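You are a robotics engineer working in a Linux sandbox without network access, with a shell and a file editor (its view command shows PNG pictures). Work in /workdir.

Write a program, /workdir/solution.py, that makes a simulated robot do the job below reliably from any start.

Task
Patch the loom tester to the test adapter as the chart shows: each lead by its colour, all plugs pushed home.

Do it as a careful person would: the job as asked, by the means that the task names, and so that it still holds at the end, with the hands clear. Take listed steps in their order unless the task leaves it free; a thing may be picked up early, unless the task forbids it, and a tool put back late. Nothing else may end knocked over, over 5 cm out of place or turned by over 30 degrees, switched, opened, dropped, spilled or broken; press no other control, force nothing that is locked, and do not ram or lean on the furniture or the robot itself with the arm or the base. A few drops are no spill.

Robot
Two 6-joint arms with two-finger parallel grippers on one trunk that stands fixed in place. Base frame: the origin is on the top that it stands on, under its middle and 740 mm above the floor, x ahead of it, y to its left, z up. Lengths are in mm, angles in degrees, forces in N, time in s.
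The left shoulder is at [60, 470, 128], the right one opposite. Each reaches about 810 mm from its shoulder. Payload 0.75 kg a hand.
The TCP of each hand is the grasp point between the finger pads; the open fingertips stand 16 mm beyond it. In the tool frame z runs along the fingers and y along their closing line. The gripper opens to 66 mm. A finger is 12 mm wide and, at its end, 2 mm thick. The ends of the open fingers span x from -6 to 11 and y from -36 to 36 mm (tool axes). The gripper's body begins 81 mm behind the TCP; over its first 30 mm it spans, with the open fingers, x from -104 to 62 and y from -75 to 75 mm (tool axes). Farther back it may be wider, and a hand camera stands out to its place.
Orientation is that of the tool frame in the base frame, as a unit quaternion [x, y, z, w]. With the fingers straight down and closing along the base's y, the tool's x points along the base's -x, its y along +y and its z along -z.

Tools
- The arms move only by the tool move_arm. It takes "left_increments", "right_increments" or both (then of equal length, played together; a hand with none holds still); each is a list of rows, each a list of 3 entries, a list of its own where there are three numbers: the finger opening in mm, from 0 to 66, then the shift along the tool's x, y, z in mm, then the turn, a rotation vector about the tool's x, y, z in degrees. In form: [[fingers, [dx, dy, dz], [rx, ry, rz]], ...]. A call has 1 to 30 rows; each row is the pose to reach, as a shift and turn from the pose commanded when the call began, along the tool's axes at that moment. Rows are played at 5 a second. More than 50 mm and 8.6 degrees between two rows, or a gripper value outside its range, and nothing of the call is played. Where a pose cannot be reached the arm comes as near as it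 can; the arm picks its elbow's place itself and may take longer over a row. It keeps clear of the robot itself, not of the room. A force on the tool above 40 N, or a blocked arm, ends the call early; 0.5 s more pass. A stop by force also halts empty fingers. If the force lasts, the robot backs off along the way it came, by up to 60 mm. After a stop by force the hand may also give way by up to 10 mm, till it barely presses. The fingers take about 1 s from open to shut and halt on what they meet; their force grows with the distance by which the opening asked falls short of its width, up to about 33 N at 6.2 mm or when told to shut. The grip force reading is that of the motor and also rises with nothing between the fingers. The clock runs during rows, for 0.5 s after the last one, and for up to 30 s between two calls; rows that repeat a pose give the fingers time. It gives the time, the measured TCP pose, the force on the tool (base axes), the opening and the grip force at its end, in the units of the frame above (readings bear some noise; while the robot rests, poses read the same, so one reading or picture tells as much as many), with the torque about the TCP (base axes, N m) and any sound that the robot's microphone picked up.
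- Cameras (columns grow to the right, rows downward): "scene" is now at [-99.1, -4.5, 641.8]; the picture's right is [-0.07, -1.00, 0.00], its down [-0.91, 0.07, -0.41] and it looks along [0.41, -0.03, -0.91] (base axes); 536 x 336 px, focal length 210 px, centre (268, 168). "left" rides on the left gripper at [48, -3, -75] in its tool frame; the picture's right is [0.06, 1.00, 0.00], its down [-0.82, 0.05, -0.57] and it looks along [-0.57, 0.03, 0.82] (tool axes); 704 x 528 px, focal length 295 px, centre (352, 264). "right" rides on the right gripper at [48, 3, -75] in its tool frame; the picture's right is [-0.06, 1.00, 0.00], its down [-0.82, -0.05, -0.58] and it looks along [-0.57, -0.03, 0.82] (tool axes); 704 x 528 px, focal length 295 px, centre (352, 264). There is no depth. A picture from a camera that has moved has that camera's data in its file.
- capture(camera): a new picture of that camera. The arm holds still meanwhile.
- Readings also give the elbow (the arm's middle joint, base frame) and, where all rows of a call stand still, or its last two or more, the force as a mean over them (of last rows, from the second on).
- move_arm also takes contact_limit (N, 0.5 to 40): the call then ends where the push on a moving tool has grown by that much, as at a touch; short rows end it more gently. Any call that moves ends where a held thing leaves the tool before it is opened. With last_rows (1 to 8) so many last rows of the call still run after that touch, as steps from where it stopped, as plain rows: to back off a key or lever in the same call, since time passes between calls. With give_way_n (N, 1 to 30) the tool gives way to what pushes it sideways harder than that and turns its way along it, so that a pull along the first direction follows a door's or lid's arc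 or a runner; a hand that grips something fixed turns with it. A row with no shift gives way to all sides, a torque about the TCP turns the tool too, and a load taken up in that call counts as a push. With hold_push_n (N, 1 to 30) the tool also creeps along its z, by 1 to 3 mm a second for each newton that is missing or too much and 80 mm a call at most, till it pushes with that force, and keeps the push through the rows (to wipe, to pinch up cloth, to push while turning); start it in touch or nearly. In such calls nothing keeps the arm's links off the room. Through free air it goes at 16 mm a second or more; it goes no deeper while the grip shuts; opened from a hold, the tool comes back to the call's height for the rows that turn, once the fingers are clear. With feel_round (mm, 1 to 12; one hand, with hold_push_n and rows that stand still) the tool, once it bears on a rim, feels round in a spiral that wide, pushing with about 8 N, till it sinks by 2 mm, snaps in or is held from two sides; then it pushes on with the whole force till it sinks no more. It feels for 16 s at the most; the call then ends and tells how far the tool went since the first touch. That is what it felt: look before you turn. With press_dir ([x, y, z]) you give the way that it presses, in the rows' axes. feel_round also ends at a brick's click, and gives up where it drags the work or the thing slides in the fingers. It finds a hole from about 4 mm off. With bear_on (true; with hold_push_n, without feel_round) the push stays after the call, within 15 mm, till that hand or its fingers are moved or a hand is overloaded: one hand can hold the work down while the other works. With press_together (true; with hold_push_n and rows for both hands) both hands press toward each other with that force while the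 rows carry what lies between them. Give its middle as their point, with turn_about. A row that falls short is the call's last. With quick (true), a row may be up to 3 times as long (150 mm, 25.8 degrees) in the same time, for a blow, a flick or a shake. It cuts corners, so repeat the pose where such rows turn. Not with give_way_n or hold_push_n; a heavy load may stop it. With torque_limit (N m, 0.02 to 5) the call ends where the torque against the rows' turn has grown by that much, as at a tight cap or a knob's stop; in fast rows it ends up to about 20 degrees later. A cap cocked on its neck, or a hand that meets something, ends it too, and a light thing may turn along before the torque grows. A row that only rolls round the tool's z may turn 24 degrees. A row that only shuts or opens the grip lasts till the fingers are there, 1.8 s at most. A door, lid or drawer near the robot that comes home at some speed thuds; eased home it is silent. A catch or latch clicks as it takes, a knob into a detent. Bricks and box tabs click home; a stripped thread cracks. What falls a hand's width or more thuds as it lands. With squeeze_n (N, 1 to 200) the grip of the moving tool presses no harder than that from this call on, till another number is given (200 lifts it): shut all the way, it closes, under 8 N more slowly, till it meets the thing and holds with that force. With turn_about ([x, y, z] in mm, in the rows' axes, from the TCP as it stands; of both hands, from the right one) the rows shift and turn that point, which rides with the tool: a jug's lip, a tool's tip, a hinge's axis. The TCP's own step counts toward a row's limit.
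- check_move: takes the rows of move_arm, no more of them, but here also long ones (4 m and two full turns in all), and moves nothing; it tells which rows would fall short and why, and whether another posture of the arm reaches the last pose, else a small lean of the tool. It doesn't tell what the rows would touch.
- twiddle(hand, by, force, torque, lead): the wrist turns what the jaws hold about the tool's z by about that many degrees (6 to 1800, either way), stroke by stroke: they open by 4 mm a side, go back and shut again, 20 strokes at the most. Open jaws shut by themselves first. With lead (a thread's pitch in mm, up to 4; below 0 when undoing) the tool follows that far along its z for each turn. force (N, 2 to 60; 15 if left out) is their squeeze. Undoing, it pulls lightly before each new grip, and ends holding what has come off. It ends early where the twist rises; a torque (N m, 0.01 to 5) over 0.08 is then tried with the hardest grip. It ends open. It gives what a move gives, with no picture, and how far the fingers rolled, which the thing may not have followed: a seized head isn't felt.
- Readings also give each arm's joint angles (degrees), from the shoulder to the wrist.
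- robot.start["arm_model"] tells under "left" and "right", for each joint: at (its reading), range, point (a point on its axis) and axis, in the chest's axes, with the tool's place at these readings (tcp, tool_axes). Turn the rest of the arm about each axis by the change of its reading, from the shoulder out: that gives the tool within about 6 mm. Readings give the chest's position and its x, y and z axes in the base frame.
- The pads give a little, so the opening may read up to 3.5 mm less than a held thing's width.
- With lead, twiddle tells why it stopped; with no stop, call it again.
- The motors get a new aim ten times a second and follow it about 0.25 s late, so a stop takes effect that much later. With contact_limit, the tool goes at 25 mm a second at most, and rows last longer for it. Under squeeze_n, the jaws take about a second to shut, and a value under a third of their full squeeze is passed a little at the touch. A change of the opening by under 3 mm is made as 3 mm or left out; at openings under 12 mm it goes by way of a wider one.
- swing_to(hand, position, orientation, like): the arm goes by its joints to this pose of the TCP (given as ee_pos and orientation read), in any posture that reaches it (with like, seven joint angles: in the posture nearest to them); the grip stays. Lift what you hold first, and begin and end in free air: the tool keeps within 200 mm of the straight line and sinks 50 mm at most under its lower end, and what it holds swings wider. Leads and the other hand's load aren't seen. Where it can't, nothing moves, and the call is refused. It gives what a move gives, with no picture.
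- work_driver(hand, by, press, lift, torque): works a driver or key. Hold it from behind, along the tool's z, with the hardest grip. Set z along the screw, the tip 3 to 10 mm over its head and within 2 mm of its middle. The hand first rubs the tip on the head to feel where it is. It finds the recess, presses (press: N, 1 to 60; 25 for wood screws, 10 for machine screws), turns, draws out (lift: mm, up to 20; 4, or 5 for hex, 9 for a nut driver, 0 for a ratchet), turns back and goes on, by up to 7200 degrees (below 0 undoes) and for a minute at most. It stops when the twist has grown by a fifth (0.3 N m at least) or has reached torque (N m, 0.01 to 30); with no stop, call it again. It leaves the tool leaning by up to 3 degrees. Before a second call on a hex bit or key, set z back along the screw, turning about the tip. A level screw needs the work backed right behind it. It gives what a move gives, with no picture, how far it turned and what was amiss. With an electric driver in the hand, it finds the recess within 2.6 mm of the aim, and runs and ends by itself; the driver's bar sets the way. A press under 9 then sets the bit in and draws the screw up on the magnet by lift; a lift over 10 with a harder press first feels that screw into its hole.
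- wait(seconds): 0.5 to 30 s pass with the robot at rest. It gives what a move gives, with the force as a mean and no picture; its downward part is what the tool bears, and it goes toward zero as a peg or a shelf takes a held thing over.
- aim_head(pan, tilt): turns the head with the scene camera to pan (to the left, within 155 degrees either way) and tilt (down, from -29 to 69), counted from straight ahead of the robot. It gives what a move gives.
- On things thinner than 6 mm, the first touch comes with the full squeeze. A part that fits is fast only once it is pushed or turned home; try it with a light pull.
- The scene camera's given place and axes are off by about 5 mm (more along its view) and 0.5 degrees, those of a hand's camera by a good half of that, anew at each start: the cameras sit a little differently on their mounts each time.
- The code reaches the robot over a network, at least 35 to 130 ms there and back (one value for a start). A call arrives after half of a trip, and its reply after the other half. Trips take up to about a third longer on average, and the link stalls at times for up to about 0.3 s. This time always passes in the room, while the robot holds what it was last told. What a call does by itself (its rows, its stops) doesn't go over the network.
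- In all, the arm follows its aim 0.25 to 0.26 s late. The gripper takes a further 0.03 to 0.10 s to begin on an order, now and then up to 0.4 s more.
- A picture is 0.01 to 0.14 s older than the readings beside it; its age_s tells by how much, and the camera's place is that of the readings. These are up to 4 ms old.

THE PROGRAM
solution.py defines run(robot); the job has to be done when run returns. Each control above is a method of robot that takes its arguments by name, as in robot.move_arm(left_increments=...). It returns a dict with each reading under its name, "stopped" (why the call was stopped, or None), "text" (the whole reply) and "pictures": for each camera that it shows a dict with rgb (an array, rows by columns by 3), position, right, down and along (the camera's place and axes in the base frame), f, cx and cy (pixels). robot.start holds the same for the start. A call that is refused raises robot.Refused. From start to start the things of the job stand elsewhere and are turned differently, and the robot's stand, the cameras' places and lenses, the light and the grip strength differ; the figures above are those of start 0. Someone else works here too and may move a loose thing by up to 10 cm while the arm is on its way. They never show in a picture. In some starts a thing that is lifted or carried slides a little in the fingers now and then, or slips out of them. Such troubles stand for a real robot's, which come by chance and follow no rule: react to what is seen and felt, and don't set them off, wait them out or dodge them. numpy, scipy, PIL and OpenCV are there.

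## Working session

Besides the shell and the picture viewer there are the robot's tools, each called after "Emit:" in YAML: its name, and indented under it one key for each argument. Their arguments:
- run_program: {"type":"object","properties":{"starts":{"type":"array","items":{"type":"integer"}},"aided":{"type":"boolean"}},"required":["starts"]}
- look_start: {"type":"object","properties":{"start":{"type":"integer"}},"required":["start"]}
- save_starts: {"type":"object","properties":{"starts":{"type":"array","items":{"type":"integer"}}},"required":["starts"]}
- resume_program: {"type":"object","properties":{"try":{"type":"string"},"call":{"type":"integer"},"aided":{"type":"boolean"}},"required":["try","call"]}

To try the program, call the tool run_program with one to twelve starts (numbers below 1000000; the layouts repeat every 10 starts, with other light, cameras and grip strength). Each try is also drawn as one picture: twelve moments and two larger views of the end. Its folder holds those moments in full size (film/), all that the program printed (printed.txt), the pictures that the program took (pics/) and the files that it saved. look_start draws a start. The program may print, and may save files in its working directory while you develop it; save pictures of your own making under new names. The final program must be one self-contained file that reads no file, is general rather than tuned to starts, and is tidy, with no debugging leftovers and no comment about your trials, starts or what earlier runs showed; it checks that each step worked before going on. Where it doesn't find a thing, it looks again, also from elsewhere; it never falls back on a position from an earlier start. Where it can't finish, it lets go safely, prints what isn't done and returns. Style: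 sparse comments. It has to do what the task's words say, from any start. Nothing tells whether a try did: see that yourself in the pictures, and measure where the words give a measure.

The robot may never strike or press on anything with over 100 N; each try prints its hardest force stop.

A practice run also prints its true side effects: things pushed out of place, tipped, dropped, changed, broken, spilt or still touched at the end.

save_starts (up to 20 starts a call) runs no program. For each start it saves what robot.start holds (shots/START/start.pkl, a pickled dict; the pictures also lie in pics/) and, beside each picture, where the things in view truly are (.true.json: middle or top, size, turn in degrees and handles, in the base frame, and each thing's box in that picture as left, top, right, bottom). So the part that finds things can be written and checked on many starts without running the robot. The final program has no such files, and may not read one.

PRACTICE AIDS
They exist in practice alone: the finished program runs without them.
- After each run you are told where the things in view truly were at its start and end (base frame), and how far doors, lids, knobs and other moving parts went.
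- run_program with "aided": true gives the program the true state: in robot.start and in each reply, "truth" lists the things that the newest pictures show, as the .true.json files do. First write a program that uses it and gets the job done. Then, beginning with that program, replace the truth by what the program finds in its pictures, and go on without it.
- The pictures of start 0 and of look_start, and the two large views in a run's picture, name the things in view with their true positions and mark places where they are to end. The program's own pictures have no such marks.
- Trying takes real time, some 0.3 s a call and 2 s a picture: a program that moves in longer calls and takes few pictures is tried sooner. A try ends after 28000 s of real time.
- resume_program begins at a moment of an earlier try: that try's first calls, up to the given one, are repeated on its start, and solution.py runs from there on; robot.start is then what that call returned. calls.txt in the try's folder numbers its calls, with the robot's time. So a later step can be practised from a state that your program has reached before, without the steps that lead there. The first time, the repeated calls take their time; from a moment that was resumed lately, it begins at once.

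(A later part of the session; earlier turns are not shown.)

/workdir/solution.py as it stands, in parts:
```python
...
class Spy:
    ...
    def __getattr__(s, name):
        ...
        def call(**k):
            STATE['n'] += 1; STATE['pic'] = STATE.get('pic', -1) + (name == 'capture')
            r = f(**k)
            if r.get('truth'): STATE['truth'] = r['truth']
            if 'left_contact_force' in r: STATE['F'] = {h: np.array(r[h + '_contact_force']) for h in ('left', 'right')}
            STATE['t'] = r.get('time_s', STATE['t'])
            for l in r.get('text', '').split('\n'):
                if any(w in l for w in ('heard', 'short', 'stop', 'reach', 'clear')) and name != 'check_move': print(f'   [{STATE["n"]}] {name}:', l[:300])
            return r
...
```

```bash
cd /workdir; for d in runs/012*; do echo $d; grep -E "side:|Giving|Not pl|All ten|^calls|Error|stop" $d/printed.txt | cut -c1-200; done
```

```text
runs/012_start0
   [160] move_arm: stops so far: 1, the hardest at 40 N
   [160] move_arm: stopped in row 4 (right hand): the force on the tool passed its limit at 40 N (the readings are from after the stop); the commanded pose is now the measured one
   [161] move_arm: stops so far: 1, the hardest at 40 N
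   [162] move_arm: stops so far: 1, the hardest at 40 N
   [163] move_arm: stops so far: 1, the hardest at 40 N
   [164] move_arm: stops so far: 1, the hardest at 40 N
   [165] move_arm: stops so far: 1, the hardest at 40 N
green plug, right side: the right arm was stopped: stopped in row 4 (right hand): the force on the tool passed its limit at 40 N (the readings are from after the stop); the commanded pose is now the m
   [166] move_arm: stops so far: 1, the hardest at 40 N
   [167] swing_to: stops so far: 1, the hardest at 40 N
   [169] move_arm: stops so far: 1, the hardest at 40 N
   [170] move_arm: stops so far: 1, the hardest at 40 N
   [172] swing_to: stops so far: 1, the hardest at 40 N
   [174] move_arm: stops so far: 1, the hardest at 40 N
   [175] move_arm: stops so far: 1, the hardest at 40 N
   [176] move_arm: stops so far: 1, the hardest at 40 N
   [178] move_arm: stops so far: 1, the hardest at 40 N
   [179] move_arm: stops so far: 1, the hardest at 40 N
   [180] move_arm: stops so far: 1, the hardest at 40 N
   [181] move_arm: stops so far: 1, the hardest at 40 N
   [182] move_arm: stops so far: 1, the hardest at 40 N
   [183] move_arm: stops so far: 1, the hardest at 40 N
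   [184] move_arm: stops so far: 1, the hardest at 40 N
   [185] move_arm: stops so far: 1, the hardest at 40 N
   [186] move_arm: stops so far: 1, the hardest at 40 N
   [187] move_arm: stops so far: 1, the hardest at 40 N
   [188] move_arm: stops so far: 1, the hardest at 40 N
   [189] move_arm: stops so far: 1, the hardest at 40 N
   [190] move_arm: stops so far: 1, the hardest at 40 N
   [192] move_arm: stops so far: 1, the hardest at 40 N
   [193] move_arm: stops so far: 1, the hardest at 40 N
   [194] move_arm: stops so far: 1, the hardest at 40 N
   [195] move_arm: stops so far: 1, the hardest at 40 N
   [196] move_arm: stops so far: 1, the hardest at 40 N
   [197] move_arm: stops so far: 1, the hardest at 40 N
   [198] move_arm: stops so far: 1, the hardest at 40 N
   [199] move_arm: stops so far: 1, the hardest at 40 N
   [200] move_arm: stops so far: 1, the hardest at 40 N
   [201] move_arm: stops so far: 1, the hardest at 40 N
   [202] move_arm: stops so far: 1, the hardest at 40 N
   [203] move_arm: stops so far: 1, the hardest at 40 N
   [204] move_arm: stops so far: 1, the hardest at 40 N
   [205] move_arm: stops so far: 1, the hardest at 40 N
   [206] move_arm: stops so far: 1, the hardest at 40 N
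   [207] move_arm: stops so far: 1, the hardest at 40 N
   [208] move_arm: stops so far: 1, the hardest at 40 N
   [209] move_arm: stops so far: 1, the hardest at 40 N
   [212] move_arm: stops so far: 1, the hardest at 40 N
   [213] move_arm: stops so far: 1, the hardest at 40 N
   [215] swing_to: stops so far: 1, the hardest at 40 N
   [216] move_arm: stops so far: 1, the hardest at 40 N
   [217] move_arm: stops so far: 1, the hardest at 40 N
   [218] move_arm: stops so far: 1, the hardest at 40 N
   [220] move_arm: stops so far: 1, the hardest at 40 N
   [221] move_arm: stops so far: 1, the hardest at 40 N
   [222] move_arm: stops so far: 1, the hardest at 40 N
   [223] move_arm: stops so far: 1, the hardest at 40 N
   [224] move_arm: stops so far: 1, the hardest at 40 N
   [225] move_arm: stops so far: 1, the hardest at 40 N
   [226] move_arm: stops so far: 1, the hardest at 40 N
   [227] move_arm: stops so far: 1, the hardest at 40 N
   [228] move_arm: stops so far: 1, the hardest at 40 N
   [229] move_arm: stops so far: 1, the hardest at 40 N
   [230] move_arm: stops so far: 1, the hardest at 40 N
   [232] move_arm: stops so far: 1, the hardest at 40 N
   [233] move_arm: stops so far: 1, the hardest at 40 N
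   [234] move_arm: stops so far: 1, the hardest at 40 N
   [235] move_arm: stops so far: 1, the hardest at 40 N
   [236] move_arm: stops so far: 1, the hardest at 40 N
   [237] move_arm: stops so far: 1, the hardest at 40 N
   [238] move_arm: stops so far: 1, the hardest at 40 N
   [239] move_arm: stops so far: 1, the hardest at 40 N
   [240] move_arm: stops so far: 1, the hardest at 40 N
   [241] move_arm: stops so far: 1, the hardest at 40 N
   [242] move_arm: stops so far: 1, the hardest at 40 N
   [243] move_arm: stops so far: 1, the hardest at 40 N
   [244] move_arm: stops so far: 1, the hardest at 40 N
   [245] move_arm: stops so far: 1, the hardest at 40 N
   [247] move_arm: stops so far: 1, the hardest at 40 N
   [248] move_arm: stops so far: 1, the hardest at 40 N
   [250] swing_to: stops so far: 1, the hardest at 40 N
   [251] move_arm: stops so far: 1, the hardest at 40 N
   [252] move_arm: stops so far: 1, the hardest at 40 N
   [254] move_arm: stops so far: 1, the hardest at 40 N
   [255] move_arm: stops so far: 1, the hardest at 40 N
   [256] move_arm: stops so far: 1, the hardest at 40 N
   [257] move_arm: stops so far: 1, the hardest at 40 N
   [258] move_arm: stops so far: 1, the hardest at 40 N
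   [259] move_arm: stops so far: 1, the hardest at 40 N
   [260] move_arm: stops so far: 1, the hardest at 40 N
   [261] move_arm: stops so far: 1, the hardest at 40 N
   [262] move_arm: stops so far: 1, the hardest at 40 N
   [263] move_arm: stops so far: 1, the hardest at 40 N
   [265] move_arm: stops so far: 1, the hardest at 40 N
   [266] move_arm: stops so far: 1, the hardest at 40 N
   [267] move_arm: stops so far: 1, the hardest at 40 N
   [268] move_arm: stops so far: 1, the hardest at 40 N
   [269] move_arm: stops so far: 1, the hardest at 40 N
   [270] move_arm: stops so far: 1, the hardest at 40 N
   [271] move_arm: stops so far: 1, the hardest at 40 N
   [272] move_arm: stops so far: 1, the hardest at 40 N
   [273] move_arm: stops so far: 1, the hardest at 40 N
   [274] move_arm: stops so far: 1, the hardest at 40 N
   [275] move_arm: stops so far: 1, the hardest at 40 N
   [276] move_arm: stops so far: 1, the hardest at 40 N
   [277] move_arm: stops so far: 1, the hardest at 40 N
   [278] move_arm: stops so far: 1, the hardest at 40 N
   [279] move_arm: stops so far: 1, the hardest at 40 N
   [281] move_arm: stops so far: 1, the hardest at 40 N
   [283] swing_to: stops so far: 1, the hardest at 40 N
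   [284] move_arm: stops so far: 1, the hardest at 40 N
   [285] move_arm: stops so far: 1, the hardest at 40 N
   [286] move_arm: stops so far: 1, the hardest at 40 N
   [288] move_arm: stops so far: 1, the hardest at 40 N
   [289] move_arm: stops so far: 1, the hardest at 40 N
   [290] move_arm: stops so far: 1, the hardest at 40 N
   [291] move_arm: stops so far: 1, the hardest at 40 N
   [292] move_arm: stops so far: 1, the hardest at 40 N
   [293] move_arm: stops so far: 1, the hardest at 40 N
   [294] move_arm: stops so far: 1, the hardest at 40 N
   [295] move_arm: stops so far: 1, the hardest at 40 N
   [296] move_arm: stops so far: 1, the hardest at 40 N
   [297] move_arm: stops so far: 1, the hardest at 40 N
   [298] move_arm: stops so far: 2, the hardest at 42 N
   [298] move_arm: stopped in row 6 (left hand): the force on the tool passed its limit at 42 N (the readings are from after the stop); the commanded pose is now the measured one
red plug, right side: the left arm was stopped: stopped in row 6 (left hand): the force on the tool passed its limit at 42 N (the readings are from after the stop); the commanded pose is now the measu
   [299] move_arm: stops so far: 2, the hardest at 42 N
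   [300] swing_to: stops so far: 2, the hardest at 42 N
   [301] move_arm: stops so far: 2, the hardest at 42 N
   [302] move_arm: stops so far: 2, the hardest at 42 N
   [304] move_arm: stops so far: 2, the hardest at 42 N
   [306] swing_to: stops so far: 2, the hardest at 42 N
   [307] move_arm: stops so far: 2, the hardest at 42 N
   [308] move_arm: stops so far: 2, the hardest at 42 N
   [310] move_arm: stops so far: 2, the hardest at 42 N
   [311] move_arm: stops so far: 2, the hardest at 42 N
   [312] move_arm: stops so far: 2, the hardest at 42 N
   [313] move_arm: stops so far: 2, the hardest at 42 N
   [314] move_arm: stops so far: 2, the hardest at 42 N
   [315] move_arm: stops so far: 2, the hardest at 42 N
   [316] move_arm: stops so far: 2, the hardest at 42 N
   [317] move_arm: stops so far: 2, the hardest at 42 N
   [318] move_arm: stops so far: 2, the hardest at 42 N
   [319] move_arm: stops so far: 2, the hardest at 42 N
   [320] move_arm: stops so far: 2, the hardest at 42 N
   [321] move_arm: stops so far: 2, the hardest at 42 N
   [323] move_arm: stops so far: 2, the hardest at 42 N
   [324] move_arm: stops so far: 2, the hardest at 42 N
   [325] move_arm: stops so far: 2, the hardest at 42 N
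   [326] move_arm: stops so far: 2, the hardest at 42 N
   [327] move_arm: stops so far: 2, the hardest at 42 N
   [328] move_arm: stops so far: 2, the hardest at 42 N
   [329] move_arm: stops so far: 2, the hardest at 42 N
   [330] move_arm: stops so far: 2, the hardest at 42 N
   [331] move_arm: stops so far: 2, the hardest at 42 N
   [332] move_arm: stops so far: 2, the hardest at 42 N
   [335] move_arm: stops so far: 2, the hardest at 42 N
   [336] move_arm: stops so far: 2, the hardest at 42 N
   [338] move_arm: stops so far: 2, the hardest at 42 N
   [340] swing_to: stops so far: 2, the hardest at 42 N
   [341] move_arm: stops so far: 2, the hardest at 42 N
   [342] move_arm: stops so far: 2, the hardest at 42 N
   [343] move_arm: stops so far: 2, the hardest at 42 N
   [345] move_arm: stops so far: 2, the hardest at 42 N
   [346] move_arm: stops so far: 2, the hardest at 42 N
   [347] move_arm: stops so far: 2, the hardest at 42 N
   [348] move_arm: stops so far: 2, the hardest at 42 N
   [349] move_arm: stops so far: 2, the hardest at 42 N
   [350] move_arm: stops so far: 2, the hardest at 42 N
   [351] move_arm: stops so far: 2, the hardest at 42 N
   [352] move_arm: stops so far: 2, the hardest at 42 N
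   [353] move_arm: stops so far: 2, the hardest at 42 N
IndexError: index 944 is out of bounds for axis 0 with size 921
IndexError: index 944 is out of bounds for axis 0 with size 921
calls 353 robot s 441.0 cpu 42
runs/012_start1
   [117] move_arm: stops so far: 1, the hardest at 40 N
   [117] move_arm: stopped in row 4 (right hand): the force on the tool passed its limit at 40 N (the readings are from after the stop); the commanded pose is now the measured one
black plug, right side: the right arm was stopped: stopped in row 4 (right hand): the force on the tool passed its limit at 40 N (the readings are from after the stop); the commanded pose is now the m
   [118] move_arm: stops so far: 1, the hardest at 40 N
   [119] move_arm: stops so far: 1, the hardest at 40 N
   [120] swing_to: stops so far: 1, the hardest at 40 N
   [122] move_arm: stops so far: 1, the hardest at 40 N
   [123] move_arm: stops so far: 1, the hardest at 40 N
   [125] move_arm: stops so far: 1, the hardest at 40 N
   [127] swing_to: stops so far: 1, the hardest at 40 N
   [128] move_arm: stops so far: 1, the hardest at 40 N
   [129] move_arm: stops so far: 1, the hardest at 40 N
   [131] move_arm: stops so far: 1, the hardest at 40 N
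   [132] move_arm: stops so far: 1, the hardest at 40 N
   [133] move_arm: stops so far: 1, the hardest at 40 N
   [134] move_arm: stops so far: 1, the hardest at 40 N
   [135] move_arm: stops so far: 1, the hardest at 40 N
   [136] move_arm: stops so far: 1, the hardest at 40 N
   [137] move_arm: stops so far: 1, the hardest at 40 N
   [138] move_arm: stops so far: 1, the hardest at 40 N
   [139] move_arm: stops so far: 1, the hardest at 40 N
   [141] move_arm: stops so far: 1, the hardest at 40 N
   [142] move_arm: stops so far: 1, the hardest at 40 N
   [143] move_arm: stops so far: 1, the hardest at 40 N
   [144] move_arm: stops so far: 1, the hardest at 40 N
   [145] move_arm: stops so far: 1, the hardest at 40 N
   [146] move_arm: stops so far: 1, the hardest at 40 N
   [147] move_arm: stops so far: 1, the hardest at 40 N
   [148] move_arm: stops so far: 1, the hardest at 40 N
   [149] move_arm: stops so far: 1, the hardest at 40 N
   [150] move_arm: stops so far: 1, the hardest at 40 N
   [151] move_arm: stops so far: 1, the hardest at 40 N
   [152] move_arm: stops so far: 1, the hardest at 40 N
   [153] move_arm: stops so far: 1, the hardest at 40 N
   [154] move_arm: stops so far: 1, the hardest at 40 N
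   [155] move_arm: stops so far: 1, the hardest at 40 N
   [157] move_arm: stops so far: 1, the hardest at 40 N
   [158] move_arm: stops so far: 1, the hardest at 40 N
   [160] swing_to: stops so far: 1, the hardest at 40 N
   [161] move_arm: stops so far: 1, the hardest at 40 N
   [162] move_arm: stops so far: 1, the hardest at 40 N
   [164] move_arm: stops so far: 1, the hardest at 40 N
   [165] move_arm: stops so far: 1, the hardest at 40 N
   [166] move_arm: stops so far: 1, the hardest at 40 N
   [167] move_arm: stops so far: 1, the hardest at 40 N
   [168] move_arm: stops so far: 1, the hardest at 40 N
   [169] move_arm: stops so far: 1, the hardest at 40 N
   [170] move_arm: stops so far: 1, the hardest at 40 N
   [171] move_arm: stops so far: 1, the hardest at 40 N
   [173] move_arm: stops so far: 1, the hardest at 40 N
   [174] move_arm: stops so far: 1, the hardest at 40 N
   [175] move_arm: stops so far: 1, the hardest at 40 N
   [176] move_arm: stops so far: 1, the hardest at 40 N
   [177] move_arm: stops so far: 1, the hardest at 40 N
   [178] move_arm: stops so far: 1, the hardest at 40 N
   [179] move_arm: stops so far: 1, the hardest at 40 N
   [180] move_arm: stops so far: 1, the hardest at 40 N
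   [181] move_arm: stops so far: 1, the hardest at 40 N
   [182] move_arm: stops so far: 1, the hardest at 40 N
   [183] move_arm: stops so far: 1, the hardest at 40 N
   [184] move_arm: stops so far: 1, the hardest at 40 N
   [185] move_arm: stops so far: 1, the hardest at 40 N
   [187] move_arm: stops so far: 1, the hardest at 40 N
   [188] move_arm: stops so far: 1, the hardest at 40 N
   [190] move_arm: stops so far: 1, the hardest at 40 N
   [192] swing_to: stops so far: 1, the hardest at 40 N
   [193] move_arm: stops so far: 1, the hardest at 40 N
   [194] move_arm: stops so far: 1, the hardest at 40 N
   [196] move_arm: stops so far: 1, the hardest at 40 N
   [197] move_arm: stops so far: 1, the hardest at 40 N
   [198] move_arm: stops so far: 1, the hardest at 40 N
   [199] move_arm: stops so far: 1, the hardest at 40 N
   [200] move_arm: stops so far: 1, the hardest at 40 N
   [201] move_arm: stops so far: 1, the hardest at 40 N
   [202] move_arm: stops so far: 1, the hardest at 40 N
   [203] move_arm: stops so far: 1, the hardest at 40 N
   [205] move_arm: stops so far: 1, the hardest at 40 N
   [206] move_arm: stops so far: 1, the hardest at 40 N
< truncated lines 257-920 >
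...ar: 1, the hardest at 40 N
   [183] move_arm: stops so far: 1, the hardest at 40 N
   [184] move_arm: stops so far: 1, the hardest at 40 N
   [185] move_arm: stops so far: 1, the hardest at 40 N
   [186] move_arm: stops so far: 1, the hardest at 40 N
   [187] move_arm: stops so far: 1, the hardest at 40 N
   [188] move_arm: stops so far: 1, the hardest at 40 N
   [190] move_arm: stops so far: 1, the hardest at 40 N
   [191] move_arm: stops so far: 1, the hardest at 40 N
   [193] swing_to: stops so far: 1, the hardest at 40 N
   [194] move_arm: stops so far: 1, the hardest at 40 N
   [195] move_arm: stops so far: 1, the hardest at 40 N
   [197] move_arm: stops so far: 1, the hardest at 40 N
   [198] move_arm: stops so far: 1, the hardest at 40 N
   [199] move_arm: stops so far: 1, the hardest at 40 N
   [200] move_arm: stops so far: 1, the hardest at 40 N
   [201] move_arm: stops so far: 1, the hardest at 40 N
   [202] move_arm: stops so far: 1, the hardest at 40 N
   [203] move_arm: stops so far: 1, the hardest at 40 N
   [204] move_arm: stops so far: 1, the hardest at 40 N
   [206] move_arm: stops so far: 1, the hardest at 40 N
   [207] move_arm: stops so far: 1, the hardest at 40 N
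   [208] move_arm: stops so far: 1, the hardest at 40 N
   [209] move_arm: stops so far: 1, the hardest at 40 N
   [210] move_arm: stops so far: 1, the hardest at 40 N
   [211] move_arm: stops so far: 1, the hardest at 40 N
   [212] move_arm: stops so far: 1, the hardest at 40 N
   [213] move_arm: stops so far: 1, the hardest at 40 N
   [214] move_arm: stops so far: 1, the hardest at 40 N
   [215] move_arm: stops so far: 1, the hardest at 40 N
   [216] move_arm: stops so far: 1, the hardest at 40 N
   [217] move_arm: stops so far: 1, the hardest at 40 N
   [219] move_arm: stops so far: 1, the hardest at 40 N
   [220] move_arm: stops so far: 1, the hardest at 40 N
   [222] swing_to: stops so far: 1, the hardest at 40 N
   [223] move_arm: stops so far: 1, the hardest at 40 N
   [224] move_arm: stops so far: 1, the hardest at 40 N
   [225] move_arm: stops so far: 1, the hardest at 40 N
   [226] move_arm: stops so far: 1, the hardest at 40 N
   [228] move_arm: stops so far: 1, the hardest at 40 N
   [229] move_arm: stops so far: 1, the hardest at 40 N
   [230] move_arm: stops so far: 1, the hardest at 40 N
   [231] move_arm: stops so far: 1, the hardest at 40 N
   [232] move_arm: stops so far: 1, the hardest at 40 N
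   [233] move_arm: stops so far: 1, the hardest at 40 N
   [234] move_arm: stops so far: 1, the hardest at 40 N
   [235] move_arm: stops so far: 1, the hardest at 40 N
   [236] move_arm: stops so far: 1, the hardest at 40 N
   [237] move_arm: stops so far: 1, the hardest at 40 N
   [237] move_arm: stopped in row 6 (right hand): the held thing left the tool; the commanded pose is now the measured one
red plug, right side: the right arm was stopped: stopped in row 6 (right hand): the held thing left the tool; the commanded pose is now the measured one
   [238] move_arm: stops so far: 1, the hardest at 40 N
   [239] move_arm: stops so far: 1, the hardest at 40 N
   [240] swing_to: stops so far: 1, the hardest at 40 N
   [241] move_arm: stops so far: 1, the hardest at 40 N
   [243] move_arm: stops so far: 1, the hardest at 40 N
   [245] move_arm: stops so far: 1, the hardest at 40 N
   [247] swing_to: stops so far: 1, the hardest at 40 N
   [248] move_arm: stops so far: 1, the hardest at 40 N
   [249] move_arm: stops so far: 1, the hardest at 40 N
   [251] move_arm: stops so far: 1, the hardest at 40 N
   [252] move_arm: stops so far: 1, the hardest at 40 N
   [253] move_arm: stops so far: 1, the hardest at 40 N
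   [254] move_arm: stops so far: 1, the hardest at 40 N
   [255] move_arm: stops so far: 1, the hardest at 40 N
   [256] move_arm: stops so far: 1, the hardest at 40 N
   [257] move_arm: stops so far: 1, the hardest at 40 N
   [258] move_arm: stops so far: 1, the hardest at 40 N
   [259] move_arm: stops so far: 1, the hardest at 40 N
   [260] move_arm: stops so far: 1, the hardest at 40 N
   [262] move_arm: stops so far: 1, the hardest at 40 N
   [263] move_arm: stops so far: 1, the hardest at 40 N
   [264] move_arm: stops so far: 1, the hardest at 40 N
   [265] move_arm: stops so far: 1, the hardest at 40 N
   [266] move_arm: stops so far: 1, the hardest at 40 N
   [267] move_arm: stops so far: 1, the hardest at 40 N
   [268] move_arm: stops so far: 1, the hardest at 40 N
   [269] move_arm: stops so far: 1, the hardest at 40 N
   [270] move_arm: stops so far: 1, the hardest at 40 N
   [271] move_arm: stops so far: 1, the hardest at 40 N
   [272] move_arm: stops so far: 1, the hardest at 40 N
   [273] move_arm: stops so far: 1, the hardest at 40 N
   [274] move_arm: stops so far: 1, the hardest at 40 N
   [275] move_arm: stops so far: 1, the hardest at 40 N
   [276] move_arm: stops so far: 1, the hardest at 40 N
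   [278] move_arm: stops so far: 1, the hardest at 40 N
   [280] swing_to: stops so far: 1, the hardest at 40 N
   [281] move_arm: stops so far: 1, the hardest at 40 N
   [282] move_arm: stops so far: 1, the hardest at 40 N
   [283] move_arm: stops so far: 1, the hardest at 40 N
   [285] move_arm: stops so far: 1, the hardest at 40 N
   [286] move_arm: stops so far: 1, the hardest at 40 N
   [287] move_arm: stops so far: 1, the hardest at 40 N
   [288] move_arm: stops so far: 1, the hardest at 40 N
   [289] move_arm: stops so far: 1, the hardest at 40 N
   [290] move_arm: stops so far: 1, the hardest at 40 N
   [291] move_arm: stops so far: 1, the hardest at 40 N
   [292] move_arm: stops so far: 1, the hardest at 40 N
   [293] move_arm: stops so far: 1, the hardest at 40 N
   [295] move_arm: stops so far: 1, the hardest at 40 N
   [296] move_arm: stops so far: 1, the hardest at 40 N
   [297] move_arm: stops so far: 1, the hardest at 40 N
   [298] move_arm: stops so far: 1, the hardest at 40 N
   [299] move_arm: stops so far: 1, the hardest at 40 N
   [300] move_arm: stops so far: 1, the hardest at 40 N
   [301] move_arm: stops so far: 1, the hardest at 40 N
   [302] move_arm: stops so far: 1, the hardest at 40 N
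   [303] move_arm: stops so far: 1, the hardest at 40 N
   [304] move_arm: stops so far: 1, the hardest at 40 N
   [305] move_arm: stops so far: 1, the hardest at 40 N
   [306] move_arm: stops so far: 1, the hardest at 40 N
   [307] move_arm: stops so far: 1, the hardest at 40 N
   [308] move_arm: stops so far: 1, the hardest at 40 N
   [309] move_arm: stops so far: 1, the hardest at 40 N
   [310] move_arm: stops so far: 1, the hardest at 40 N
   [311] move_arm: stops so far: 1, the hardest at 40 N
   [312] move_arm: stops so far: 1, the hardest at 40 N
   [313] move_arm: stops so far: 1, the hardest at 40 N
   [315] move_arm: stops so far: 1, the hardest at 40 N
   [316] move_arm: stops so far: 1, the hardest at 40 N
   [318] move_arm: stops so far: 1, the hardest at 40 N
   [320] swing_to: stops so far: 1, the hardest at 40 N
   [321] move_arm: stops so far: 1, the hardest at 40 N
   [322] move_arm: stops so far: 1, the hardest at 40 N
   [324] move_arm: stops so far: 1, the hardest at 40 N
   [325] move_arm: stops so far: 1, the hardest at 40 N
   [326] move_arm: stops so far: 1, the hardest at 40 N
   [327] move_arm: stops so far: 1, the hardest at 40 N
   [328] move_arm: stops so far: 1, the hardest at 40 N
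   [329] move_arm: stops so far: 1, the hardest at 40 N
   [330] move_arm: stops so far: 1, the hardest at 40 N
   [330] move_arm: stopped in row 7 (left hand): the held thing left the tool; the commanded pose is now the measured one
black plug, left side: the left arm was stopped: stopped in row 7 (left hand): the held thing left the tool; the commanded pose is now the measured one
   [331] move_arm: stops so far: 1, the hardest at 40 N
   [332] move_arm: stops so far: 1, the hardest at 40 N
   [333] swing_to: stops so far: 1, the hardest at 40 N
   [334] move_arm: stops so far: 1, the hardest at 40 N
   [336] move_arm: stops so far: 1, the hardest at 40 N
   [338] swing_to: stops so far: 1, the hardest at 40 N
   [339] move_arm: stops so far: 1, the hardest at 40 N
   [340] move_arm: stops so far: 1, the hardest at 40 N
   [342] move_arm: stops so far: 1, the hardest at 40 N
   [343] move_arm: stops so far: 1, the hardest at 40 N
   [344] move_arm: stops so far: 1, the hardest at 40 N
   [345] move_arm: stops so far: 1, the hardest at 40 N
   [346] move_arm: stops so far: 1, the hardest at 40 N
   [347] move_arm: stops so far: 1, the hardest at 40 N
   [348] move_arm: stops so far: 1, the hardest at 40 N
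   [349] move_arm: stops so far: 1, the hardest at 40 N
   [350] move_arm: stops so far: 1, the hardest at 40 N
   [351] move_arm: stops so far: 1, the hardest at 40 N
   [352] move_arm: stops so far: 1, the hardest at 40 N
   [353] move_arm: stops so far: 1, the hardest at 40 N
   [354] move_arm: stops so far: 1, the hardest at 40 N
   [356] move_arm: stops so far: 1, the hardest at 40 N
   [357] move_arm: stops so far: 1, the hardest at 40 N
   [358] move_arm: stops so far: 1, the hardest at 40 N
   [359] move_arm: stops so far: 1, the hardest at 40 N
   [360] move_arm: stops so far: 1, the hardest at 40 N
   [361] move_arm: stops so far: 1, the hardest at 40 N
   [362] move_arm: stops so far: 1, the hardest at 40 N
   [363] move_arm: stops so far: 1, the hardest at 40 N
   [364] move_arm: stops so far: 1, the hardest at 40 N
   [365] move_arm: stops so far: 1, the hardest at 40 N
   [366] move_arm: stops so far: 1, the hardest at 40 N
   [367] move_arm: stops so far: 1, the hardest at 40 N
   [368] move_arm: stops so far: 1, the hardest at 40 N
   [370] move_arm: stops so far: 1, the hardest at 40 N
   [371] move_arm: stops so far: 1, the hardest at 40 N
   [373] swing_to: stops so far: 1, the hardest at 40 N
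   [374] move_arm: stops so far: 1, the hardest at 40 N
   [375] move_arm: stops so far: 1, the hardest at 40 N
   [377] move_arm: stops so far: 1, the hardest at 40 N
   [378] move_arm: stops so far: 1, the hardest at 40 N
   [379] move_arm: stops so far: 1, the hardest at 40 N
   [380] move_arm: stops so far: 1, the hardest at 40 N
   [381] move_arm: stops so far: 1, the hardest at 40 N
   [382] move_arm: stops so far: 1, the hardest at 40 N
   [383] move_arm: stops so far: 1, the hardest at 40 N
   [384] move_arm: stops so far: 1, the hardest at 40 N
   [386] move_arm: stops so far: 1, the hardest at 40 N
   [387] move_arm: stops so far: 1, the hardest at 40 N
   [388] move_arm: stops so far: 1, the hardest at 40 N
   [389] move_arm: stops so far: 1, the hardest at 40 N
   [390] move_arm: stops so far: 1, the hardest at 40 N
   [391] move_arm: stops so far: 1, the hardest at 40 N
   [392] move_arm: stops so far: 1, the hardest at 40 N
   [393] move_arm: stops so far: 1, the hardest at 40 N
   [394] move_arm: stops so far: 1, the hardest at 40 N
   [395] move_arm: stops so far: 1, the hardest at 40 N
   [396] move_arm: stops so far: 1, the hardest at 40 N
   [397] move_arm: stops so far: 1, the hardest at 40 N
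   [398] move_arm: stops so far: 1, the hardest at 40 N
   [400] move_arm: stops so far: 1, the hardest at 40 N
   [401] move_arm: stops so far: 1, the hardest at 40 N
   [403] swing_to: stops so far: 1, the hardest at 40 N
   [404] move_arm: stops so far: 1, the hardest at 40 N
   [405] move_arm: stops so far: 1, the hardest at 40 N
   [407] move_arm: stops so far: 1, the hardest at 40 N
   [408] move_arm: stops so far: 1, the hardest at 40 N
   [409] move_arm: stops so far: 1, the hardest at 40 N
   [410] move_arm: stops so far: 1, the hardest at 40 N
   [411] move_arm: stops so far: 1, the hardest at 40 N
   [412] move_arm: stops so far: 1, the hardest at 40 N
   [413] move_arm: stops so far: 1, the hardest at 40 N
   [414] move_arm: stops so far: 1, the hardest at 40 N
   [415] move_arm: stops so far: 1, the hardest at 40 N
   [416] move_arm: stops so far: 1, the hardest at 40 N
   [417] move_arm: stops so far: 1, the hardest at 40 N
   [419] move_arm: stops so far: 1, the hardest at 40 N
   [420] move_arm: stops so far: 1, the hardest at 40 N
   [421] move_arm: stops so far: 1, the hardest at 40 N
   [422] move_arm: stops so far: 1, the hardest at 40 N
   [423] move_arm: stops so far: 1, the hardest at 40 N
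   [424] move_arm: stops so far: 1, the hardest at 40 N
   [425] move_arm: stops so far: 1, the hardest at 40 N
   [426] move_arm: stops so far: 1, the hardest at 40 N
   [427] move_arm: stops so far: 1, the hardest at 40 N
   [428] move_arm: stops so far: 1, the hardest at 40 N
   [429] move_arm: stops so far: 1, the hardest at 40 N
   [430] move_arm: stops so far: 1, the hardest at 40 N
   [431] move_arm: stops so far: 1, the hardest at 40 N
   [432] move_arm: stops so far: 1, the hardest at 40 N
   [433] move_arm: stops so far: 1, the hardest at 40 N
   [435] move_arm: stops so far: 1, the hardest at 40 N
   [436] move_arm: stops so far: 1, the hardest at 40 N
   [437] move_arm: stops so far: 1, the hardest at 40 N
   [439] move_arm: stops so far: 1, the hardest at 40 N
   [441] move_arm: stops so far: 1, the hardest at 40 N
   [443] move_arm: stops so far: 1, the hardest at 40 N
   [445] move_arm: stops so far: 1, the hardest at 40 N
   [446] move_arm: stops so far: 1, the hardest at 40 N
   [447] move_arm: stops so far: 1, the hardest at 40 N
   [448] move_arm: stops so far: 1, the hardest at 40 N
   [449] move_arm: stops so far: 1, the hardest at 40 N
   [450] move_arm: stops so far: 1, the hardest at 40 N
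   [451] move_arm: stops so far: 1, the hardest at 40 N
   [452] move_arm: stops so far: 1, the hardest at 40 N
   [453] move_arm: stops so far: 1, the hardest at 40 N
   [454] move_arm: stops so far: 1, the hardest at 40 N
   [455] move_arm: stops so far: 1, the hardest at 40 N
   [456] move_arm: stops so far: 1, the hardest at 40 N
   [457] move_arm: stops so far: 1, the hardest at 40 N
   [458] move_arm: stops so far: 1, the hardest at 40 N
   [459] move_arm: stops so far: 1, the hardest at 40 N
   [460] move_arm: stops so far: 1, the hardest at 40 N
   [461] move_arm: stops so far: 1, the hardest at 40 N
   [462] move_arm: stops so far: 1, the hardest at 40 N
   [463] move_arm: stops so far: 1, the hardest at 40 N
   [464] move_arm: stops so far: 1, the hardest at 40 N
   [466] move_arm: stops so far: 1, the hardest at 40 N
   [468] move_arm: stops so far: 1, the hardest at 40 N
   [469] move_arm: stops so far: 1, the hardest at 40 N
   [471] move_arm: stops so far: 1, the hardest at 40 N
   [473] move_arm: stops so far: 1, the hardest at 40 N
   [475] move_arm: stops so far: 1, the hardest at 40 N
   [477] move_arm: stops so far: 1, the hardest at 40 N
   [479] move_arm: stops so far: 1, the hardest at 40 N
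All ten plugs are home.
calls 479 robot s 664.6 cpu 50
runs/012_start4
IndexError: index 944 is out of bounds for axis 0 with size 921
IndexError: index 944 is out of bounds for axis 0 with size 921
calls 84 robot s 134.3 cpu 31
```

```bash
cd /workdir; for d in runs/012*; do sed -i '/stops so far/d' $d/printed.txt; done; sed -i "s/ and name != 'check_move': print/ and name != 'check_move' and 'so far' not in l: print/; s/l\[:300\]/l[:110]/" src/dbg.py
for d in runs/012*; do echo $d; grep -E "side:|Giving|Not pl|All ten|^calls" $d/printed.txt | cut -c1-120 | uniq -c; done; grep -B14 -m1 IndexError runs/012_start4/printed.txt | grep -E "File|Error" | tail -4; grep -E "=== |overreach|place |grasp " runs/012_start4/printed.txt | cut -c1-150
```

```text
runs/012_start0
      1 green plug, right side: the right arm was stopped: stopped in row 4 (right hand): the force on the tool passed its limit
      1 red plug, right side: the left arm was stopped: stopped in row 6 (left hand): the force on the tool passed its limit at 
      1 calls 353 robot s 441.0 cpu 42
runs/012_start1
      1 black plug, right side: the right arm was stopped: stopped in row 4 (right hand): the force on the tool passed its limit
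      2 red plug, left side: the left arm was stopped: stopped in row 4 (left hand): the force on the tool passed its limit at 4
      1 blue plug, left side: the left arm was stopped: stopped in row 3 (left hand): the force on the tool passed its limit at 
      1 blue plug, left side: the left arm was stopped: stopped in row 4 (left hand): the force on the tool passed its limit at 
      2 red plug, left side: the left arm was stopped: stopped in row 4 (left hand): the force on the tool passed its limit at 4
      1 blue plug, left side: the left arm was stopped: stopped in row 3 (left hand): the force on the tool passed its limit at 
      1 red plug, left side: the left arm was stopped: stopped in row 4 (left hand): the force on the tool passed its limit at 4
      1 blue plug, left side: the left arm was stopped: stopped in row 4 (left hand): the force on the tool passed its limit at 
      1 red plug, left side: the left arm was stopped: stopped in row 3 (left hand): the force on the tool passed its limit at 4
      1 blue plug, left side: the left arm was stopped: stopped in row 4 (left hand): the force on the tool passed its limit at 
      1 Not plugged in: red (left box), blue (left box)
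      1 calls 863 robot s 1079.2 cpu 60
runs/012_start2
      1 yellow plug, left side: the left arm was stopped: stopped in row 3 (left hand): the force on the tool passed its limit a
      1 red plug, right side: the right arm was stopped: stopped in row 6 (right hand): the held thing left the tool; the comman
      1 black plug, left side: the left arm was stopped: stopped in row 7 (left hand): the held thing left the tool; the command
      1 All ten plugs are home.
      1 calls 479 robot s 664.6 cpu 50
runs/012_start4
      1 calls 84 robot s 134.3 cpu 31
  File "solution.py", line 1232, in handle
  File "solution.py", line 853, in free_place
  File "solution.py", line 759, in area
IndexError: index 944 is out of bounds for axis 0 with size 921
[36#13] overreach red [ 227.9 -442.5] 0
[37#13] overreach yellow [150.7 365.8] 0
[38#13] overreach green [ 174.6 -345.1] 0
[39#13] overreach black [ 224.9 -352.3] 0
[39#13] === next left black () 0
[42#14] grasp {pitch:30 roll:29 skew:0 along:1 opening:24 floor:0 for_plugging:True cost:5.55} 7.42 17.26 1.88
[72#17] overreach yellow [153.9 345.7] 195
[72#17] === next right yellow () 195
[76#18] grasp {pitch:0 roll:0 skew:0 along:-3 opening:24 floor:3.50 for_plugging:False cost:25.00} 42.75 6.50 3.95
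```

```bash
cd /workdir; sed -n '/^\[9[0-9]#/,/^\[120#/p' runs/012_start1/printed.txt | grep -E "===|enter|push|aimed|truth|stop" | cut -c1-130 | tail -16; echo; sed -n '/^\[14[0-9]#/,/^\[170#/p' runs/012_start0/printed.txt | grep -E "===|enter|push|aimed|truth|stop|heard" | cut -c1-130 | head -22; echo;  sed -n '/^\[29[0-9]#/,/^\[30[0-9]#/p' runs/012_start0/printed.txt | cut -c1-130| head -12
```

```text
[821#99] push 13 [-13.7   0.5   0.6] [ 0.1 -0.3  0.2] [ 20.2 -11.8  -5.7] False
[822#99] push 16 [-13.8   0.7   0.2] [ 0.1 -0.3  0.3] [ 24.1 -10.6  -8.4] False
[823#99] push 18 [-13.8   0.7   0.2] [ 0.1 -0.3  0.3] [ 25.7 -11.2 -10.7] False
[824#99] push 20 [-13.8   0.8   0.1] [ 0.1 -0.4  0.3] [ 28.1 -12.1  -8.4] False
[825#99] push 22 [-13.9   0.9   0.1] [ 0.1 -0.4  0.3] [ 31.7 -12.   -8.5] False
[826#99] push 24 [-13.9   0.9   0.1] [ 0.1 -0.4  0.3] [ 33.6 -11.6  -8.8] False
   [827] move_arm: stopped in row 3 (left hand): the force on the tool passed its limit at 40 N (the readings are from after the s
red plug, left side: the left arm was stopped: stopped in row 3 (left hand): the force on the tool passed its limit at 40 N (the r
[842#102] push 6 [-11.9   0.2  -0.8] [ 0.2 -0.2  0.2] [ 19.8 -12.   -8.4] False
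[843#102] push 10 [-12.    0.3  -0.8] [ 0.2 -0.2  0.2] [ 20.5 -10.  -14. ] False
[844#102] push 13 [-11.7   0.5  -0.9] [ 0.3 -0.3  0.3] [ 27.3 -10.7 -13.1] False
[845#102] push 16 [-11.7   0.5  -0.9] [ 0.3 -0.3  0.3] [ 28.7 -12.6 -12.2] False
[846#102] push 18 [-11.7   0.5  -0.9] [ 0.4 -0.3  0.4] [ 29.2 -10.1 -18.7] False
[847#102] push 20 [-11.7   0.5  -1. ] [ 0.4 -0.5  0.5] [ 27.8  -9.1 -18.8] False
   [848] move_arm: stopped in row 4 (left hand): the force on the tool passed its limit at 40 N (the readings are from after the s
blue plug, left side: the left arm was stopped: stopped in row 4 (left hand): the force on the tool passed its limit at 40 N (the 

      truth [162.0, -382.0, 7.0] 90
      truth [156.0, -181.0, 44.0] 90
[149#24] aimed 0 0 [ 143.7 -185.    44.6]
      truth [144.0, -181.0, 44.0] 90
[150#24] enter 5 [-2.   0.3  0.3] 14.66
[151#24] enter 9 [-4.1  0.2  0.8] 15.16
[152#24] enter 13 [-6.   0.6  0.4] 13.91
[153#24] push 6 [-8.1  0.2  1.2] [ 0.5 -0.3 -0.4] [ 2.6 -0.4 -8.2] False
[154#24] push 10 [-11.    0.3   1.4] [ 0.2 -0.3 -0.3] [14.9  7.9 -4. ] False
[155#24] push 13 [-11.4   0.1   1.5] [ 0.1 -0.3 -0.3] [19.1  9.1 -5.3] False
[156#24] push 16 [-12.8   0.3   1.3] [ 0.1 -0.2 -0.3] [25.9 13.4 -2.4] False
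[157#24] push 18 [-12.9   0.3   1.3] [ 0.1 -0.2 -0.3] [30.7 12.4 -1.4] False
[158#24] push 20 [-12.9   0.4   1.2] [ 0.1 -0.3 -0.4] [29.6 12.8 -6.4] False
[159#24] push 22 [-13.    0.4   1.2] [ 0.1 -0.3 -0.4] [29.9 10.6 -7.7] False
   [160] move_arm: stopped in row 4 (right hand): the force on the tool passed its limit at 40 N (the readings are from after the 
green plug, right side: the right arm was stopped: stopped in row 4 (right hand): the force on the tool passed its limit at 40 N (
[168#24] === next left black () 0
      truth [163.0, 353.0, 7.0] 90
      truth [165.0, 353.0, 7.0] 90
      truth [157.0, 179.0, 45.0] 91
[196#27] aimed 0 0 [141.2 178.1  43.1]
      truth [143.0, 181.0, 43.0] 90

[290#38] down [-0.6  0.3 -0.7 -0.   0.4 -0.2]
[293#38] shut [-0.2  0.2  0.   0.1 -0.   0.2] 11.80
      truth [221.0, 197.0, 7.0] 89
[293#38] place (19.51 0 -50)
[297#38] options ((12.22 1 red) (17.14 1 yellow) (17.15 1 green) (18.47 1 blue))
[297#38] === next right red () 0
   [298] move_arm: stopped in row 6 (left hand): the force on the tool passed its limit at 42 N (the readings are from after the s
red plug, right side: the left arm was stopped: stopped in row 6 (left hand): the force on the tool passed its limit at 42 N (the 
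[300#38] options ((17.14 1 yellow) (17.15 1 green) (18.47 1 blue) (20.05 0 green))
```

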